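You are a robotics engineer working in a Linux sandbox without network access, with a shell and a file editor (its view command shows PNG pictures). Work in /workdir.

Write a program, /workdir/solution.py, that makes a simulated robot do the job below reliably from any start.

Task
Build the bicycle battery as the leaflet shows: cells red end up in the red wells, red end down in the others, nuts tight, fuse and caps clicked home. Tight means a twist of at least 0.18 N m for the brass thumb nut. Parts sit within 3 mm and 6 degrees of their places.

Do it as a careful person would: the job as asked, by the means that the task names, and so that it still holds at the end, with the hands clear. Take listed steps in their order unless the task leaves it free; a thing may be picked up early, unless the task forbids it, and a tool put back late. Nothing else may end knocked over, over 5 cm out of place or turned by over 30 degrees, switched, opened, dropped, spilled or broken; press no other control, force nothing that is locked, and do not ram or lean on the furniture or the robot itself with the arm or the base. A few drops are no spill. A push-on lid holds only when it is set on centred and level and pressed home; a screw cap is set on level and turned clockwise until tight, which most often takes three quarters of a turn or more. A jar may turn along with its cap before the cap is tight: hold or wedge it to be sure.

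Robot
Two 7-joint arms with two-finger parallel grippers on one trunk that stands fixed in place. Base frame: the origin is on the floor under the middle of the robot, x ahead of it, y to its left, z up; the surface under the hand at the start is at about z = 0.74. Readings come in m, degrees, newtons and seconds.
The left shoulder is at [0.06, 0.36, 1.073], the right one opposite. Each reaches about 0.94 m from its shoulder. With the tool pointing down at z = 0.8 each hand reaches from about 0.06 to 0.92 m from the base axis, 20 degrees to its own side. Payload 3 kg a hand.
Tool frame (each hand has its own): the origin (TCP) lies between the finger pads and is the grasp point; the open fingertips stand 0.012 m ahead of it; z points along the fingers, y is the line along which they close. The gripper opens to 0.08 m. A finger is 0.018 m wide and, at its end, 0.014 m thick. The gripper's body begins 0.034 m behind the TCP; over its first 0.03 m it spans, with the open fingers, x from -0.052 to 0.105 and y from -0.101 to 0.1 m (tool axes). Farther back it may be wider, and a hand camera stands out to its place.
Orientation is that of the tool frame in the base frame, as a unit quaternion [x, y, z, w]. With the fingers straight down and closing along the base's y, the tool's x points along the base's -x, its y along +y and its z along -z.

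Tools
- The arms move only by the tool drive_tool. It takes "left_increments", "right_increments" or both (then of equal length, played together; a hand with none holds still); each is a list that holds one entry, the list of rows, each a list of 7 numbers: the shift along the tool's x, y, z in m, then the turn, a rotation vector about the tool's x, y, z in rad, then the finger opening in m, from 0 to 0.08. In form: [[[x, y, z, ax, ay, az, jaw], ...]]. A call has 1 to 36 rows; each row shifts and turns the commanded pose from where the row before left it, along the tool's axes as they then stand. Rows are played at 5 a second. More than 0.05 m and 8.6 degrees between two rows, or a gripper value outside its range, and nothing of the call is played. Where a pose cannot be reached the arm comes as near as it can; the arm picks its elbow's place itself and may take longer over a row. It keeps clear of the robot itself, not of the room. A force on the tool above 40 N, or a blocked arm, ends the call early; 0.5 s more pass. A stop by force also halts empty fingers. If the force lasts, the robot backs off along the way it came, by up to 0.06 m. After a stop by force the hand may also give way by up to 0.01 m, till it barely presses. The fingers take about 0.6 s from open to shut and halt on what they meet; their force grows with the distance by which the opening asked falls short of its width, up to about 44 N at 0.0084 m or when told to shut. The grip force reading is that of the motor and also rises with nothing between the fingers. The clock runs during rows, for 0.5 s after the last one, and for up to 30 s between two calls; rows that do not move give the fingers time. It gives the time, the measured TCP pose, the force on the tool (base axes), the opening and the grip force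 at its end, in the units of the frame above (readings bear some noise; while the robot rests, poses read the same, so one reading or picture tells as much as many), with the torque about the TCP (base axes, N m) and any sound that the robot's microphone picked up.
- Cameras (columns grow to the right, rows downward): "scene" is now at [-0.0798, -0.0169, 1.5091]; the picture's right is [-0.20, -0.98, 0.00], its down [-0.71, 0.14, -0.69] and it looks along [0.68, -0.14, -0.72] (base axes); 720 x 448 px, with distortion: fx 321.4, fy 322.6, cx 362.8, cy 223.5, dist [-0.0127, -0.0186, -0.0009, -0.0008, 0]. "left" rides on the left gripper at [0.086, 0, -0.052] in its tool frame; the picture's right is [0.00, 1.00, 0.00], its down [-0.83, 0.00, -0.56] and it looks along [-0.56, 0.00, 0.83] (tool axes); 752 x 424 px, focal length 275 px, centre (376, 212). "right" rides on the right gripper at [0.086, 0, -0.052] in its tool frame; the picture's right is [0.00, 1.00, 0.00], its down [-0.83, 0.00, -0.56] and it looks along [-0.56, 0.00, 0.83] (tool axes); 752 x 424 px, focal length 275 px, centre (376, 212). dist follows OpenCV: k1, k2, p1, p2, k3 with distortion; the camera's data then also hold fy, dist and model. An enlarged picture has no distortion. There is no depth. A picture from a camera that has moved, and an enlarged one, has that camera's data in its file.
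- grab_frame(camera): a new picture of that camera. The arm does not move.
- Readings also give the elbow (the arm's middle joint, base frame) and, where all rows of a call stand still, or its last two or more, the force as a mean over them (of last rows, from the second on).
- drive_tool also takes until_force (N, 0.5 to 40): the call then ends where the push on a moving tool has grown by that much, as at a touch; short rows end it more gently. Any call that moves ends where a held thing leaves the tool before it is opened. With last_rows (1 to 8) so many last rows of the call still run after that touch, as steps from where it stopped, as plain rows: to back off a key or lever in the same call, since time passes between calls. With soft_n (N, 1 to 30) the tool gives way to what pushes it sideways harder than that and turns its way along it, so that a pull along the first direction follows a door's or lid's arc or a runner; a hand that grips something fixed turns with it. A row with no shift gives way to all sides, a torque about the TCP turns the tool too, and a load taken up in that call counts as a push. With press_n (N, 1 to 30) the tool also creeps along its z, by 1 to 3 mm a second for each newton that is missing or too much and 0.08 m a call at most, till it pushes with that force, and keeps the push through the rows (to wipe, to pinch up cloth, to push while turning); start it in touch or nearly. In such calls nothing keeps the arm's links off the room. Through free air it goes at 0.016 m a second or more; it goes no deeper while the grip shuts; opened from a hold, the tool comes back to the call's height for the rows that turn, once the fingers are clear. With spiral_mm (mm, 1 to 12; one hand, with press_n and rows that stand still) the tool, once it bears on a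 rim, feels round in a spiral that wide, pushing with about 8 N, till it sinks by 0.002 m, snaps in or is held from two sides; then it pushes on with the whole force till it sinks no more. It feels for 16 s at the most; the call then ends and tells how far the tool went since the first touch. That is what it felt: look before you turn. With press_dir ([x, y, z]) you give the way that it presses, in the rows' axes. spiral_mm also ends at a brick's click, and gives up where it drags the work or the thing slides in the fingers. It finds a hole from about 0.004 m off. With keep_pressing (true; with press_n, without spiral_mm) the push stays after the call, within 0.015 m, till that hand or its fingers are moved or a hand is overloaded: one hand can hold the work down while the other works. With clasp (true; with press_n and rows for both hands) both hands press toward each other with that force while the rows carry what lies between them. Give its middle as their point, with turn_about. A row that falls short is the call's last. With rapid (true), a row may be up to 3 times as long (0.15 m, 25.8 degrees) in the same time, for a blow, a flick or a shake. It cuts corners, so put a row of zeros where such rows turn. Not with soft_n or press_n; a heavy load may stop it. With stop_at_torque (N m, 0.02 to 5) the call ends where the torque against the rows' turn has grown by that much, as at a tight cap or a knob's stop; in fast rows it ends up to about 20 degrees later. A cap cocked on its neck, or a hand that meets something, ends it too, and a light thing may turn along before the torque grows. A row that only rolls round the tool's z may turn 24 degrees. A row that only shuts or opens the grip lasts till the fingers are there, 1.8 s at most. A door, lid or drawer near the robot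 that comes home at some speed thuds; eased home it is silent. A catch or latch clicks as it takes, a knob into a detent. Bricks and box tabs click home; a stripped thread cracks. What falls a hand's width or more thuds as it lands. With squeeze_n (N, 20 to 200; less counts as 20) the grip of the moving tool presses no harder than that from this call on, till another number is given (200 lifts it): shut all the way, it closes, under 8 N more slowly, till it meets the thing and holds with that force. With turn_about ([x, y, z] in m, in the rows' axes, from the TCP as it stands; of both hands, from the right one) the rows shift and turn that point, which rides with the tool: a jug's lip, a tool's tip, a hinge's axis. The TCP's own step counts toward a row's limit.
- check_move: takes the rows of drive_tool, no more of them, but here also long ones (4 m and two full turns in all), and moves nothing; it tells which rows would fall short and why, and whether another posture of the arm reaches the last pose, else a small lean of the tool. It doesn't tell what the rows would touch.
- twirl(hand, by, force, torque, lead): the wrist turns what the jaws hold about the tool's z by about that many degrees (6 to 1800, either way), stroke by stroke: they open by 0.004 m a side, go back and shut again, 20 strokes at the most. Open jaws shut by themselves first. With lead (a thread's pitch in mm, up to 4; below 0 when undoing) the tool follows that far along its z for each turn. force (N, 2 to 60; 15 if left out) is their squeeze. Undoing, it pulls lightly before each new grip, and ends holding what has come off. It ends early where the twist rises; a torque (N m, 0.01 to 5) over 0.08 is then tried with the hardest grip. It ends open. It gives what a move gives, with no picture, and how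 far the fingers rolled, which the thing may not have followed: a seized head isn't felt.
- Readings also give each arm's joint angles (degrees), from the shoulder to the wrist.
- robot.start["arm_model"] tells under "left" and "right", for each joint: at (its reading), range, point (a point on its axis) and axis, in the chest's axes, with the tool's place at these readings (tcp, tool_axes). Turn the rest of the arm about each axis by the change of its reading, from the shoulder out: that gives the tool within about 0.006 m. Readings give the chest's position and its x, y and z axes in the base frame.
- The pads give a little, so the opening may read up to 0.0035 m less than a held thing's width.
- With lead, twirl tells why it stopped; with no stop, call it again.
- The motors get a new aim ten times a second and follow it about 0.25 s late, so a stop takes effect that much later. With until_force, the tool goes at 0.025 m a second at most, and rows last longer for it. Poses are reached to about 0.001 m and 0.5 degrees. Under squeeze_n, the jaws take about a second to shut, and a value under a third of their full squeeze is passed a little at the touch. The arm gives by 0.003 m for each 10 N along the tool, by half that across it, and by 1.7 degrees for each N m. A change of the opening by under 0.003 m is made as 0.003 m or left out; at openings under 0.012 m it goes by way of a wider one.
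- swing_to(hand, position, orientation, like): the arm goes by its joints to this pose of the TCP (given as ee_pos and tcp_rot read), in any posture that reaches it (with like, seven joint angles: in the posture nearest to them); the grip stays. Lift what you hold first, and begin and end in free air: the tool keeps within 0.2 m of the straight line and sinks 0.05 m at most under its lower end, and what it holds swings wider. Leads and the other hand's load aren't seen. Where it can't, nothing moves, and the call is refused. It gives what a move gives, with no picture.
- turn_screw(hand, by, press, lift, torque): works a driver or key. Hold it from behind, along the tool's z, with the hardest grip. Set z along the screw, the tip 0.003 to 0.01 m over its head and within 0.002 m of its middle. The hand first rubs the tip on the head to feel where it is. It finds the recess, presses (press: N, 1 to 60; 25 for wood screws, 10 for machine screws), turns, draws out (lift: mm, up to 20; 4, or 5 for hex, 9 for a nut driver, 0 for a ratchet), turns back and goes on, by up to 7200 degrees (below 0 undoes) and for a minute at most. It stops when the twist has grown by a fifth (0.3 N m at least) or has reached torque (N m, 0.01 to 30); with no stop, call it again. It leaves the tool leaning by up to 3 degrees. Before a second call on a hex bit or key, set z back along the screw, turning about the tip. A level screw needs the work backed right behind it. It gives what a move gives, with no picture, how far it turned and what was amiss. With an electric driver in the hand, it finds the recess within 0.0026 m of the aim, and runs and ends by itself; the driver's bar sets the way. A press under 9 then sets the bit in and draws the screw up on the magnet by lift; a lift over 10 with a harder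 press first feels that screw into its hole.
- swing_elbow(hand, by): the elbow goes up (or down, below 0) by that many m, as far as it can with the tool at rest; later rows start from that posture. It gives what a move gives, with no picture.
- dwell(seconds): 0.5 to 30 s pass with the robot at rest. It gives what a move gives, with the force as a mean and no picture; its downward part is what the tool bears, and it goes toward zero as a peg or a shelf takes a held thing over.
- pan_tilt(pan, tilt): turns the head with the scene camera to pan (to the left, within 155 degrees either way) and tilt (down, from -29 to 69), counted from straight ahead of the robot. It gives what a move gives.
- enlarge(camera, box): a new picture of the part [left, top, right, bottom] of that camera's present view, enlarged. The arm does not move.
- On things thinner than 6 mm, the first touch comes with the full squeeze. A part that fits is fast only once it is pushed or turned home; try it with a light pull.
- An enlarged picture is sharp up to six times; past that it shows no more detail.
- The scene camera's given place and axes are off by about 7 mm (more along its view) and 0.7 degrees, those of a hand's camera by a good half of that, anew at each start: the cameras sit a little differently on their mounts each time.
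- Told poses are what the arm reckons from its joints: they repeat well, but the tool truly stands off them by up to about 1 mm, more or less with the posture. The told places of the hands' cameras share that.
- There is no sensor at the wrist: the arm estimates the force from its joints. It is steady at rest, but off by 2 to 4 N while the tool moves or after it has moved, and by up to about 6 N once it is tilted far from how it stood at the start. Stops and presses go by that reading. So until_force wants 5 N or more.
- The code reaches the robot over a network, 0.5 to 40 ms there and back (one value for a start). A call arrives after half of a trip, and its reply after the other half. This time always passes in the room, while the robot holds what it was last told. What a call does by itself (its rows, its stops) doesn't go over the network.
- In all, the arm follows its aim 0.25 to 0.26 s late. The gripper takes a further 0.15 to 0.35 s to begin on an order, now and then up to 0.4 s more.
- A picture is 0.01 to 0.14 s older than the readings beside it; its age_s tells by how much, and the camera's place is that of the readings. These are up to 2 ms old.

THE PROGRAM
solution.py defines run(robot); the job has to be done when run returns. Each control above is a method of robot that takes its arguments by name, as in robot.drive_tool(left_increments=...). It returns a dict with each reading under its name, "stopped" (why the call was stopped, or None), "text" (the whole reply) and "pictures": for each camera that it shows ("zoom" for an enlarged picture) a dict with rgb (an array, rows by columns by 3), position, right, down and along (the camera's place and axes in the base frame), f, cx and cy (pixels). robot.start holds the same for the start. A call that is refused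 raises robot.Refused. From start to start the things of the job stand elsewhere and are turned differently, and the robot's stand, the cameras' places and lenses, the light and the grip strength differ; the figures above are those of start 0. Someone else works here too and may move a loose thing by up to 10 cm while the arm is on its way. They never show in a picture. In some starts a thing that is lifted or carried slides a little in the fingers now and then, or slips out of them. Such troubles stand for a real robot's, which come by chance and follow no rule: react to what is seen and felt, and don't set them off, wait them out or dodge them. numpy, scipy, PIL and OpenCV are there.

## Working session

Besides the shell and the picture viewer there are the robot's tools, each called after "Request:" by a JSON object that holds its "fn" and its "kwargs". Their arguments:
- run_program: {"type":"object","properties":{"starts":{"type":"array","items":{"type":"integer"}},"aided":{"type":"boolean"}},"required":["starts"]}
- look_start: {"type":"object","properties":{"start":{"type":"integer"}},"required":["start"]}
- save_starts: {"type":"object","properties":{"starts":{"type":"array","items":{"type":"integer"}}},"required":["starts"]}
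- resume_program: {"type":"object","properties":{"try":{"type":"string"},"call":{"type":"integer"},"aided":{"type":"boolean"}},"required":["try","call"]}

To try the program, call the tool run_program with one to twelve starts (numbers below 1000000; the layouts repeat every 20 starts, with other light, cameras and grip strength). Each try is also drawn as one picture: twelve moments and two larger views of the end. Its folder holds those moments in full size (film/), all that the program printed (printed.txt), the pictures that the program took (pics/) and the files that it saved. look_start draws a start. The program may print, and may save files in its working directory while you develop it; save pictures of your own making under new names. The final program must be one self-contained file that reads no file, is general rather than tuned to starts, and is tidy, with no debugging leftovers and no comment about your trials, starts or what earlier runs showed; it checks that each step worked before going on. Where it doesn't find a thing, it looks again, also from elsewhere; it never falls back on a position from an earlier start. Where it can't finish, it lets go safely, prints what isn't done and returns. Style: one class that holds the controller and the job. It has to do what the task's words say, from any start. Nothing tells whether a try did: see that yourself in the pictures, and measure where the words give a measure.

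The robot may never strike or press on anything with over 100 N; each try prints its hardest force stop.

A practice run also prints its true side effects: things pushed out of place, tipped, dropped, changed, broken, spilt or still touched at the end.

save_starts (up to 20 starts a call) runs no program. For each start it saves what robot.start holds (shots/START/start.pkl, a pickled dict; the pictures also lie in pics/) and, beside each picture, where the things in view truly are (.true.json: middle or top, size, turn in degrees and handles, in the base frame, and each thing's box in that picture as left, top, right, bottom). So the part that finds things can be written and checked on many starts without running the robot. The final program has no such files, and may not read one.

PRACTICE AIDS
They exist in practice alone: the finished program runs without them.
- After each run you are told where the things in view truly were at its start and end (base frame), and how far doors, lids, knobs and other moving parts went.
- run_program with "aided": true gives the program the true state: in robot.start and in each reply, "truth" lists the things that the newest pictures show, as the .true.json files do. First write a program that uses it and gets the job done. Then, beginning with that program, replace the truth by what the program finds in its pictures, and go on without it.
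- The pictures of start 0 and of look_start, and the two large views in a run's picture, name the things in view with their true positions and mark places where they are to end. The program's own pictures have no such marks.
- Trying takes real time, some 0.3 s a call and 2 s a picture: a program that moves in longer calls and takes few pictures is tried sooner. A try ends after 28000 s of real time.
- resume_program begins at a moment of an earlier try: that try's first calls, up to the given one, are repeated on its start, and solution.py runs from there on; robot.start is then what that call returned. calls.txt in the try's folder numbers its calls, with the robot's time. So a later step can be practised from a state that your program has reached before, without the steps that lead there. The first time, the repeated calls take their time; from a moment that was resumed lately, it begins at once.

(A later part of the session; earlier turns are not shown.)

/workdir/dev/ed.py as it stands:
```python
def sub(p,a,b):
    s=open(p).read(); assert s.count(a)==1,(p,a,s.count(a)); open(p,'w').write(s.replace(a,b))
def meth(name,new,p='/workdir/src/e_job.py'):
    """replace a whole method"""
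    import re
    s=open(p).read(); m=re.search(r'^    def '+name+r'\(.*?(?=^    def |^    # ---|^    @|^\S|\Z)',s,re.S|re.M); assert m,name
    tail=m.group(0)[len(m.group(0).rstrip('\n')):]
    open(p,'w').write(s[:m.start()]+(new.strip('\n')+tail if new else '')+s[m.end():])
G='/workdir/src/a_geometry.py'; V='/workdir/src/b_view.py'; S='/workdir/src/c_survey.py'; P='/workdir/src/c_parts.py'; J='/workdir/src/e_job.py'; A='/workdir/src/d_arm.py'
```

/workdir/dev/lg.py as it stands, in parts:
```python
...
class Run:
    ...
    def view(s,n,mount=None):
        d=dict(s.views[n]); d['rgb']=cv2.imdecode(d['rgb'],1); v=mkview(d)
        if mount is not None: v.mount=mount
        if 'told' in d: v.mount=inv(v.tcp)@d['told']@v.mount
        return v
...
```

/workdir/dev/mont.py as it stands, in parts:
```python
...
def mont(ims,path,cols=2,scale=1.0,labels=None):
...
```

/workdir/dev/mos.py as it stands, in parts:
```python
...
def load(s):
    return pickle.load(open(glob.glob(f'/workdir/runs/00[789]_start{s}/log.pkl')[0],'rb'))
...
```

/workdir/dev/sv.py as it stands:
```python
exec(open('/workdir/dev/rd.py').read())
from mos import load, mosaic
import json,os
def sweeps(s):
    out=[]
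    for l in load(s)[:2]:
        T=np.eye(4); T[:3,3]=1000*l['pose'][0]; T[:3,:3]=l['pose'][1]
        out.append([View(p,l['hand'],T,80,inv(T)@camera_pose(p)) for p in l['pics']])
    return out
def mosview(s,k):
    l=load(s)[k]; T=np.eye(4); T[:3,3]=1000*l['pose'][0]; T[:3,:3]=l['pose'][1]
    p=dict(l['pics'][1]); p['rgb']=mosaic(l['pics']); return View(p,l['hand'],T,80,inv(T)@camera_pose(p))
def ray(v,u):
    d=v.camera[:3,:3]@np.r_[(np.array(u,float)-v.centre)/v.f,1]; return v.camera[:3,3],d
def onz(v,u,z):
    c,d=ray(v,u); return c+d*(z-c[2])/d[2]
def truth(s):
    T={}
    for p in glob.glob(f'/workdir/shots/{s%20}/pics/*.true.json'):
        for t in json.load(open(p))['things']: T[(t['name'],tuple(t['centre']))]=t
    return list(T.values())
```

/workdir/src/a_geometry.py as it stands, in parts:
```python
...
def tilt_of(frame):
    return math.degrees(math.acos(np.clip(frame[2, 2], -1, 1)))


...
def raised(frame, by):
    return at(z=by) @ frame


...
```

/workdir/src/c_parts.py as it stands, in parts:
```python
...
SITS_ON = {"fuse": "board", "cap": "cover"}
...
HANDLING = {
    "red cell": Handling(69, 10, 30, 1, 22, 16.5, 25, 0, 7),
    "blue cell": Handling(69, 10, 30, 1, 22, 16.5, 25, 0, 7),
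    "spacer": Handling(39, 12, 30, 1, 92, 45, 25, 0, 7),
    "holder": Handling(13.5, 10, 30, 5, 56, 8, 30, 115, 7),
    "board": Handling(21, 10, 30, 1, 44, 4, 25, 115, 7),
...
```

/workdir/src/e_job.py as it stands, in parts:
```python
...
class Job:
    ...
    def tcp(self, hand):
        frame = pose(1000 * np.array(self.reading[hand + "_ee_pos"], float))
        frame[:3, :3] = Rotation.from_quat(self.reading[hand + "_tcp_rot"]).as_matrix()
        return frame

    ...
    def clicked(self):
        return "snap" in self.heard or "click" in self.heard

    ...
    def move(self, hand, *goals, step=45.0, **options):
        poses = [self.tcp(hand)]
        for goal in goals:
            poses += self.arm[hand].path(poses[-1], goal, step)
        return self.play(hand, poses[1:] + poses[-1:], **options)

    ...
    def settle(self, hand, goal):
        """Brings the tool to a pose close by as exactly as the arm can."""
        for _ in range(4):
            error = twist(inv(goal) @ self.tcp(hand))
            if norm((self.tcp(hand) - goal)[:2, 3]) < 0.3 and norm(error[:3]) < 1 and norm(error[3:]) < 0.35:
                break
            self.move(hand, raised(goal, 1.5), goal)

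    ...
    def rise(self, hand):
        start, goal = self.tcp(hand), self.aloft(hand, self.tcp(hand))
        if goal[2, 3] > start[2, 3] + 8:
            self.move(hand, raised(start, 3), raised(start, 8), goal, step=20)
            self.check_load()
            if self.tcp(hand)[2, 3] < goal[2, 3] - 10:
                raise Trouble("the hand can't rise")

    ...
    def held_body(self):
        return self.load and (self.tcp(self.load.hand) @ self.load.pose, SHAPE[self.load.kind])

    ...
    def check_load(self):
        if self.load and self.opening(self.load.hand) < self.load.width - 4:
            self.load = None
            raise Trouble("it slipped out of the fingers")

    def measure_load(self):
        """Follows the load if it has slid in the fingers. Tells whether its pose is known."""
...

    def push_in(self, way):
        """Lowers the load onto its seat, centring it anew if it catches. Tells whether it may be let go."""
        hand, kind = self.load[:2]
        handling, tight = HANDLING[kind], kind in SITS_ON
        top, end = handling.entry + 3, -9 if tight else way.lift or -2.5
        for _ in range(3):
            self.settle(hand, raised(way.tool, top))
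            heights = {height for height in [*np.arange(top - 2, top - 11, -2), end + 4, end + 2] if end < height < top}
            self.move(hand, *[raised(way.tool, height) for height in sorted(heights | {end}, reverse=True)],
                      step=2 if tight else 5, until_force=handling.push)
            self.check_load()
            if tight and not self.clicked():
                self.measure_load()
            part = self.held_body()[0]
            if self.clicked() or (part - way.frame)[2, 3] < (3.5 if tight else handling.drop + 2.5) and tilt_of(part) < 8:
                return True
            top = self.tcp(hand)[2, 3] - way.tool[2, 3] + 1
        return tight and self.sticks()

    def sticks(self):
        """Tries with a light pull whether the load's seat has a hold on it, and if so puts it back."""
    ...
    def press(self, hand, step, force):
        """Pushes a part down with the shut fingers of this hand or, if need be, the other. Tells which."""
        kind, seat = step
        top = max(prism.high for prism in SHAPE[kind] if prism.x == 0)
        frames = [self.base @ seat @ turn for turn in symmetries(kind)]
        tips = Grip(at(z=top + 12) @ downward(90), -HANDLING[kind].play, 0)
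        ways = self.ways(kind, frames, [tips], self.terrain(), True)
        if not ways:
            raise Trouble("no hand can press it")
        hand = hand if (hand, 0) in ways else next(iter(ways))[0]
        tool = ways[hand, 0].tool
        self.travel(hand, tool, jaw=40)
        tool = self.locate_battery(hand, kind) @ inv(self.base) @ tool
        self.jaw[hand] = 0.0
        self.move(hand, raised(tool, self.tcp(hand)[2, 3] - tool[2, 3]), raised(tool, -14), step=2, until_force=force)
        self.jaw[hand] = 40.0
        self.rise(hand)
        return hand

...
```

```bash
cd /workdir && for s in 63 66 70; do grep -h "DROPPED\|^[a-z]" runs/024_start$s/printed.txt | grep -v "(test)" | sed 's/.*DROPPED//; s/near//' | tr '\n' ';' | cut -c1-900; echo; done; cat > /tmp/t.py <<'P'
import sys; sys.argv=['x']; exec(open('/workdir/dev/lg.py').read())
ims=[]
for s in (63,66,70):
    R=Run(f'024_start{s}'); n=len(R.views)
    for k in (n-10,n-5):
        vs=[R.view(k+i) for i in (1,2,3,4)]
        im=np.vstack([np.hstack([u8(vs[0]),u8(vs[2])]),np.hstack([u8(vs[1]),u8(vs[3])])]); ims.append(im)
mont(ims,'/workdir/v/a.png',cols=2,scale=.6)
P
python3 /tmp/t.py
```

```text
 cap  [441.1  -17.08 899.03]; cap  [505.36 111.1  898.58]; nut  [468.98 182.66 897.85]; nut  [438.2  212.73 940.59]; fuse  [ 338.3  -177.1   880.51]; spacer  [494.5 487.9 884.8]; spacer  [496.45 131.38 924.77]; red cell  [628.6  346.1  916.34]; blue cell  [642.8  389.5  953.75]; red cell  [567.2 316.4 954.3]; blue cell  [594.8  404.2  933.97]; red cell  [616.   301.9  954.31]; blue cell  [581.1  360.1  934.37]; board  [ 554.08 -134.03  906.48]; holder  [493.   39.  847.6]; cover  [676.78 -15.49 986.26];

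 cap  [586.5   72.8  899.08]; cap  [ 445.6  -267.1   839.99]; nut  [606.59 118.11 898.15]; nut  [453.5   81.3  878.78]; spacer  [523.4  103.1  924.06]; spacer  [434.8  406.2  924.51]; red cell  [693.   206.3  954.52]; blue cell  [716.9  166.5  878.07]; red cell  [720.37 143.86 954.38]; blue cell  [759.9  192.6  878.61]; red cell  [670.2  245.3  953.61]; blue cell  [646.7  285.   934.87]; board  [ 505.9  -292.42  917.92]; holder  [ 426.7  -133.    821.15]; cover  [ 738.55 -131.77  985.86];

 cap  [488.6  45.3 899.6]; cap  [383.85 -81.81 898.63]; nut  [374.45  26.13 897.92]; nut  [411.9  191.61 925.19]; fuse  [472.6  -71.7  882.25]; spacer  [368.3  304.   885.21]; spacer  [456.   313.38 924.95]; red cell  [503.2  227.4  916.46]; blue cell  [499.2  182.   953.78]; red cell  [553.4  223.3  954.67]; blue cell  [549.1 176.8 935. ]; red cell  [507.9  273.7  953.66]; blue cell  [516.2  364.4  934.38]; board  [665.4  -0.7 956.3]; holder  [ 464.7  -367.3   859.52]; cover  [ 659.52 -129.78  986.12];
```

View /workdir/v/a.png

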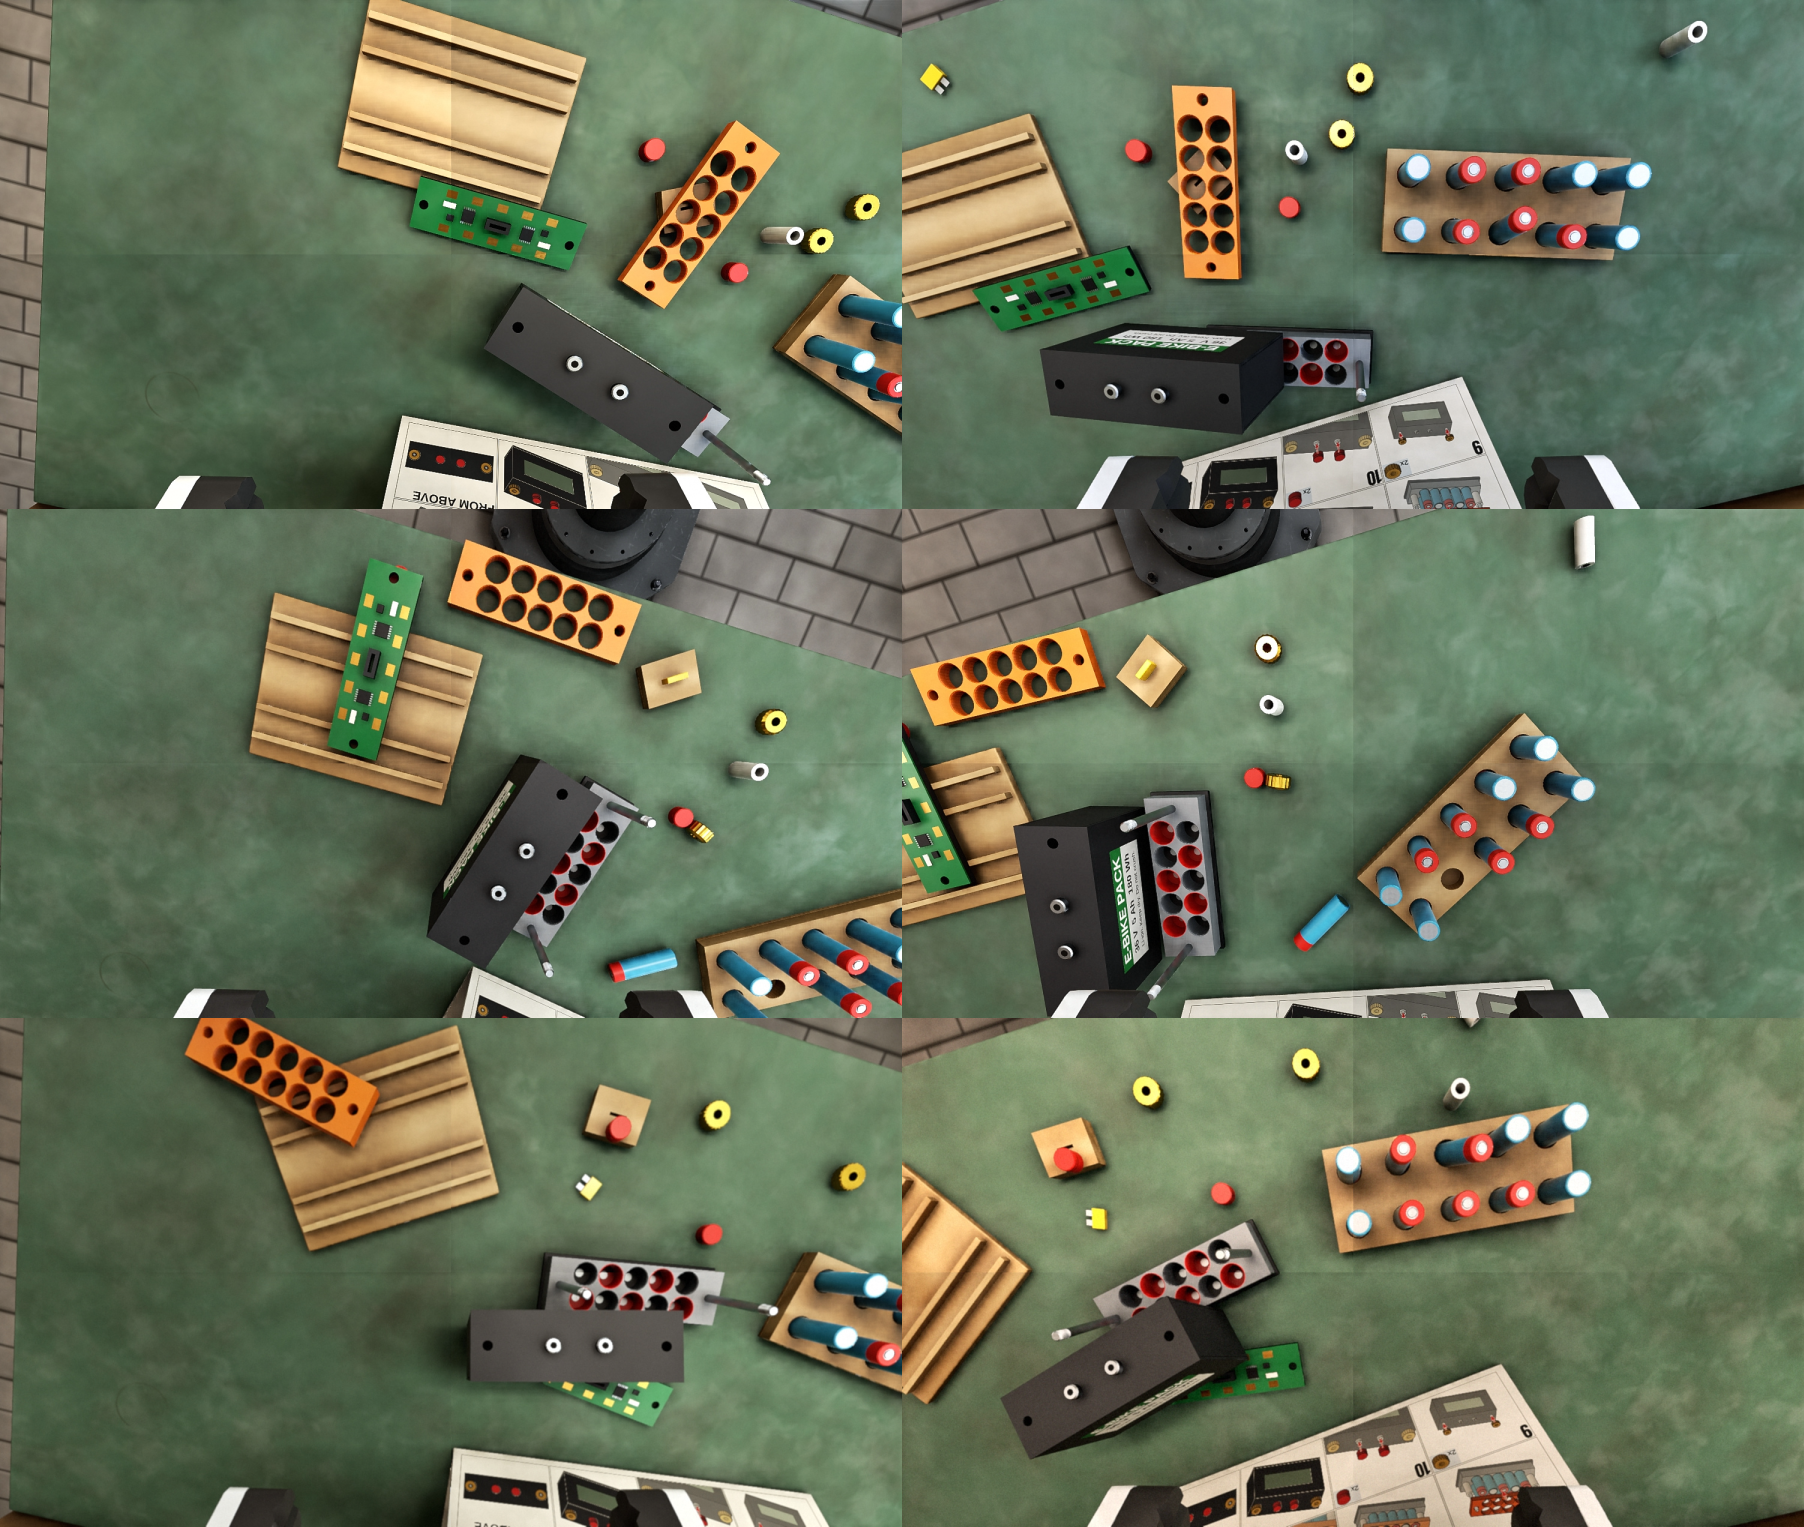

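```bash
cd /workdir && grep -n "" runs/023_start74/printed.txt | grep -B30 "the hand can't rise" | grep -v measure_load | cut -c1-230; sed -n '644,650p' runs/023_start78/calls.txt | cut -c1-200; grep -h "play.*push_in" runs/023_start7[48]/printed.txt runs/021_start62/printed.txt| grep -v "force': [67]}" | cut -c1-200
```

```text
617:      play c702 regrip right ok=True {'squeeze_n': 40} z=872.0 err=[ 0.2 -0.1  0.2] rot=[-0.1   0.46 -0.1 ] F=[2.0, -0.2, 2.5] T=[0.13, -0.04, 0.16] jaw=23.8/35N None
618:      play c703 screw_down right ok=True {'stop_at_torque': 0.3} z=871.0 err=[-0.55 -0.42  0.68] rot=[ 0.2  -0.21 -0.06] F=[-0.7, -3.1, 3.1] T=[0.02, -0.08, 0.11] jaw=22.3/34N None
619:      >> twist -0.02 [-0.17  0.04 -0.02] yaw 176.7
620:      fit#390 locate_battery v296 s=0.66 n=277 d=[-0.49  0.25  0.19] r=[-0.01  0.02 -0.27]
621:      fit#391 locate_battery v296 s=0.53 n=79 d=[ 0.56  0.75 -0.07] r=[ 0. -0. -0.]
622:      fit#392 height_over_seat v297 s=0.72 n=158 d=[-0.35 -0.01  2.18] r=[ 0.2 -0.3 -0. ]
623:      fit#393 height_over_seat v297 s=0.72 n=158 d=[-0.32  0.02 -0.1 ] r=[ 0.2  -0.32 -0.  ]
624:      play c712 regrip right ok=True {'squeeze_n': 40} z=870.3 err=[0. 0. 0.] rot=[ 0.  0. -0.] F=[0.9, 0.0, 2.2] T=[0.06, 0.05, 0.22] jaw=23.8/35N None
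625:      play c713 screw_down right ok=True {'stop_at_torque': 0.3} z=869.2 err=[-1.17  0.13  0.58] rot=[ 0.01 -0.1  -0.16] F=[-2.4, 1.3, 2.1] T=[-0.29, -0.11, 0.49] jaw=22.3/35N None
626:      >> twist 0.33 [-0.01 -0.12  0.33] yaw 176.4
627:      fit#394 height_over_seat v298 s=0.87 n=163 d=[-0.52  0.1   1.23] r=[0.31 0.19 0.  ]
628:      fit#395 height_over_seat v298 s=0.85 n=163 d=[-0.59  0.2  -2.17] r=[0.28 0.21 0.  ]
629:[1119s c716] DONE nut 18 base [436.86 -86.42] 176.4
630:      fit#396 take v299 s=0.97 n=117 d=[ 0.87  0.75 -0.36] r=[0.   0.01 0.  ]
631:      play c720 lower left ok=True {'until_force': 10} z=779.3 err=[ 0.41 -0.26  0.6 ] rot=[ 0.03 -0.16  0.05] F=[-1.2, -0.4, -0.3] T=[-0.01, 0.1, -0.09] jaw=32.0/0N None
632:      fit#397 take v300 s=0.91 n=313 d=[-0.32  0.23  0.9 ] r=[ 0.01  0.   -0.01]
633:      play c722 lower left ok=True {'until_force': 7} z=754.9 err=[0.13 0.31 0.3 ] rot=[-0.19  0.32  0.04] F=[-0.3, -0.6, -1.0] T=[0.19, -0.07, -0.03] jaw=32.0/0N None
634:[1136s c722] GRASP cap left at [ 333.88 -361.11  747.2 ] tilt 0 slant 0 grip [ 0.  0. 14.] q [ 59.  69.  18.  57. -21.  56.   2.]
635:      play c723 grasp left ok=True {'squeeze_n': 30} z=754.9 err=[0. 0. 0.] rot=[-0.  0. -0.] F=[-0.4, -0.5, -0.8] T=[0.19, -0.08, -0.03] jaw=18.7/28N None
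636:      fit#398 grasp v301 s=1.00 n=108 d=[ 0.23  0.11 -0.07] r=[ 0.05  0.01 -0.  ]
637:[1140s c725] INSERT cap [-21.   0.] cost 3.0 lift 0.0 slant 0 held [-0.21  0.05  0.38]
639:      fit#400 locate_battery v303 s=0.87 n=322 d=[-0.51  0.59  0.08] r=[-0.03  0.   -0.58]
640:      fit#401 locate_battery v303 s=0.95 n=192 d=[ 0.01  0.07 -0.01] r=[-0.02 -0.   -0.04]
641:      play c729 lower left ok=True {'until_force': 10} z=879.9 err=[-0.64  0.07 -0.5 ] rot=[-0.04 -0.25 -0.07] F=[0.0, -0.7, -0.1] T=[0.19, -0.11, 0.01] jaw=18.7/28N None
642:      fit#402 locate_battery v304 s=0.81 n=269 d=[ 0.14 -0.19 -0.06] r=[-0.02 -0.01 -0.01]
643:      fit#403 locate_battery v304 s=0.92 n=156 d=[-0.02  0.05 -0.02] r=[-0.02 -0.01 -0.02]
644:      play c735 push_in left ok=False {'until_force': 24} z=870.9 err=[-0.05 -0.42 10.5 ] rot=[-0.55 -0.27 -0.12] F=[-4.8, 6.3, 19.9] T=[0.13, -0.13, -0.09] jaw=18.7/27N None
646:      play c738 rise left ok=False {} z=887.3 err=[ -0.6    0.2  -11.05] rot=[ 0.4   0.32 -0.1 ] F=[-0.2, -0.1, -0.8] T=[0.1, -0.1, -0.12] jaw=30.6/0N None
647:cap: the hand can't rise
--
678:[1255s c812] INSERT cap [21.  0.] cost 3.1 lift 0.1 slant 20 held [0.95 0.07 0.52]
690:      fit#429 locate_battery v355 s=0.72 n=411 d=[-0.48 -0.01  0.08] r=[-0.02 -0.01 -0.07]
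691:      fit#430 locate_battery v355 s=0.83 n=203 d=[ 0.03  0.02 -0.14] r=[-0.03  0.    0.03]
692:      play c816 lower left ok=True {'until_force': 10} z=881.2 err=[0.51 0.15 0.38] rot=[0.05 0.04 0.1 ] F=[-0.5, -0.1, 0.4] T=[-0.07, -0.07, -0.23] jaw=18.4/27N None
693:      fit#431 locate_battery v356 s=0.65 n=344 d=[0.3  0.31 0.27] r=[-0.02 -0.04 -0.09]
694:      fit#432 locate_battery v356 s=0.83 n=177 d=[ 0.01  0.02 -0.05] r=[-0.02 -0.    0.03]
695:      play c822 push_in left ok=True {'until_force': 24} z=870.8 err=[-0.08 -0.59  9.98] rot=[ 0.07 -0.64 -0.15] F=[-3.7, 2.9, 20.8] T=[0.1, 0.06, -0.19] jaw=18.4/27N None
707:      play c825 rise left ok=False {} z=889.5 err=[  0.3    1.2  -10.53] rot=[-0.06  0.68  0.07] F=[-0.3, -1.3, 0.6] T=[0.08, -0.04, -0.1] jaw=30.6/0N None
708:cap: the hand can't rise
644 1048.0 s drive_tool
645 1049.1 s drive_tool
646 1052.1 s drive_tool
647 1054.2 s drive_tool
648 1055.8 s drive_tool
649 1057.1 s drive_tool
650 1060.7 s drive_tool
      play c527 push_in right ok=False {'until_force': 18} z=851.7 err=[ 0.8   0.26 11.49] rot=[-0.05 -0.12 -0.04] F=[2.7, 2.0, 0.9] T=[-0.19, 0.1, 0.09] jaw=4.3/35N stopped in row 9 (right hand): the
      play c735 push_in left ok=False {'until_force': 24} z=870.9 err=[-0.05 -0.42 10.5 ] rot=[-0.55 -0.27 -0.12] F=[-4.8, 6.3, 19.9] T=[0.13, -0.13, -0.09] jaw=18.7/27N None
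      play c822 push_in left ok=True {'until_force': 24} z=870.8 err=[-0.08 -0.59  9.98] rot=[ 0.07 -0.64 -0.15] F=[-3.7, 2.9, 20.8] T=[0.1, 0.06, -0.19] jaw=18.4/27N None
      play c388 push_in right ok=False {'until_force': 18} z=854.5 err=[ 1.89  0.27 14.99] rot=[-0.37 -0.23  0.17] F=[1.3, 0.4, 0.6] T=[0.08, 0.21, 0.1] jaw=17.9/44N stopped in row 10 (right hand): th
      play c394 push_in right ok=False {'until_force': 18} z=851.4 err=[ 0.99  0.37 11.89] rot=[ 0.26 -0.27  0.44] F=[0.3, 0.4, 1.0] T=[0.03, 0.17, 0.07] jaw=17.9/44N stopped in row 8 (right hand): th
      play c617 push_in right ok=True {'until_force': 24} z=867.6 err=[0.14 0.49 8.36] rot=[-0.24 -0.17  0.01] F=[-6.9, -1.2, 16.6] T=[0.13, 0.15, 0.01] jaw=18.9/29N None
      play c646 push_in right ok=True {'until_force': 24} z=869.4 err=[-0.29 -0.19  9.12] rot=[-0.05 -0.49  0.19] F=[-7.3, -2.8, 20.8] T=[0.26, 0.1, 0.07] jaw=18.2/28N None
```

```bash
cd /workdir && python3 - <<'P'
exec(open('dev/ed.py').read())
# pushing in
meth('sticks','')
meth('push_in','''
    def push_in(self, way):
        """Lowers the load onto its seat, centring it anew if it catches. Tells whether it may be let go."""
        hand, kind = self.load[:2]
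        handling, tight = HANDLING[kind], kind in SITS_ON
        top, end = handling.entry + 3, -16 if tight else way.lift or -2.5
        for _ in range(3):
            self.settle(hand, raised(way.tool, top))
            heights = {z for z in [*np.arange(top - 2, top - 11, -2), end + 4, end + 2] if end < z < top} | {end}
            self.move(hand, *[raised(way.tool, height) for height in sorted(heights, reverse=True)],
                      step=2 if tight else 5, until_force=handling.push)
            self.check_load()
            if tight and not self.clicked():
                self.measure_load()
            part = self.held_body()[0]
            if self.clicked() or (part - way.frame)[2, 3] < handling.drop + 2.5 and tilt_of(part) < 8:
                return True
            top = self.tcp(hand)[2, 3] - way.tool[2, 3] + 1
        return tight
''')
sub(J,"raised(tool, -14), step=2","raised(tool, -22), step=2")
sub(J,"if self.tcp(hand)[2, 3] < goal[2, 3] - 10:","if self.tcp(hand)[2, 3] < goal[2, 3] - 20:")
P
grep -n "drop" src/*.py | cut -c1-170; grep -h -A3 "play.*push_in.*18}" runs/02[1-3]*/printed.txt | grep "push_in\|INSERT" | cut -c1-130; grep -h "INSERT fuse" runs/02[1-3]*/printed.txt
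```

```text
src/c_parts.py:64:# meets the battery; drop: how far over its seat it may be let go; lean: how far the tool may lean
src/c_parts.py:67:Handling = namedtuple("Handling", "height play squeeze slack entry drop lean aside push")
src/e_job.py:309:        most_lift, most_slant = (handling.drop, handling.lean) if seating else (handling.slack, 50)
src/e_job.py:527:            if self.clicked() or (part - way.frame)[2, 3] < handling.drop + 2.5 and tilt_of(part) < 8:
      play c170 push_in left ok=False {'until_force': 18} z=847.8 err=[-0.41  0.12 11.36] rot=[ 0.07 -0.21  0.16] F=[0.1, -0.2, 1.
      play c181 push_in right ok=False {'until_force': 18} z=853.3 err=[ 0.3  -0.02 13.33] rot=[-0.14  0.43  0.34] F=[1.3, 0.5, 2.
      play c187 push_in right ok=False {'until_force': 18} z=852.7 err=[-0.1   0.48 12.73] rot=[-0.3  -0.13 -0.12] F=[1.2, 2.1, 0.
      play c193 push_in right ok=False {'until_force': 18} z=852.0 err=[ 0.4  -0.22 12.03] rot=[ 0.13  0.05 -0.38] F=[1.9, 1.0, 2.
      play c446 push_in right ok=False {'until_force': 18} z=850.0 err=[ 0.97  0.17 13.53] rot=[-0.34 -0.49 -0.49] F=[2.2, -0.8, 2
      play c452 push_in right ok=False {'until_force': 18} z=849.8 err=[ 0.97  0.47 13.33] rot=[-0.54 -0.25  0.04] F=[2.1, 0.8, 2.
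      play c456 push_in right ok=False {'until_force': 18} z=849.8 err=[ 0.77  0.57 13.33] rot=[ 0.12 -0.09 -0.03] F=[-0.3, -0.7, 
      play c527 push_in right ok=False {'until_force': 18} z=851.7 err=[ 0.8   0.26 11.49] rot=[-0.05 -0.12 -0.04] F=[2.7, 2.0, 0.
      play c388 push_in right ok=False {'until_force': 18} z=854.5 err=[ 1.89  0.27 14.99] rot=[-0.37 -0.23  0.17] F=[1.3, 0.4, 0.
      play c394 push_in right ok=False {'until_force': 18} z=851.4 err=[ 0.99  0.37 11.89] rot=[ 0.26 -0.27  0.44] F=[0.3, 0.4, 1.
[562s c356] INSERT fuse [0. 0.] cost 2.6 lift 4.5 slant 45 held [-11.23   0.69   7.53]
[568s c359] INSERT fuse [0. 0.] cost 4.3 lift 3.1 slant 45 held [-10.02  -0.07   7.83]
[281s c162] INSERT fuse [0. 0.] cost 4.0 lift 3.5 slant 45 held [-10.22   0.22   7.45]
[284s c173] INSERT fuse [0. 0.] cost 1.2 lift 0.0 slant 20 held [-0.57 -0.69  2.2 ]
[712s c436] INSERT fuse [0. 0.] cost 2.2 lift 3.6 slant 45 held [-9.99 -0.21  7.33]
[780s c518] INSERT fuse [0. 0.] cost 0.6 lift 0.0 slant 1 held [-0.76 -0.04  1.79]
[630s c378] INSERT fuse [0. 0.] cost 1.6 lift 0.7 slant 20 held [-0.24  0.15  0.94]
```

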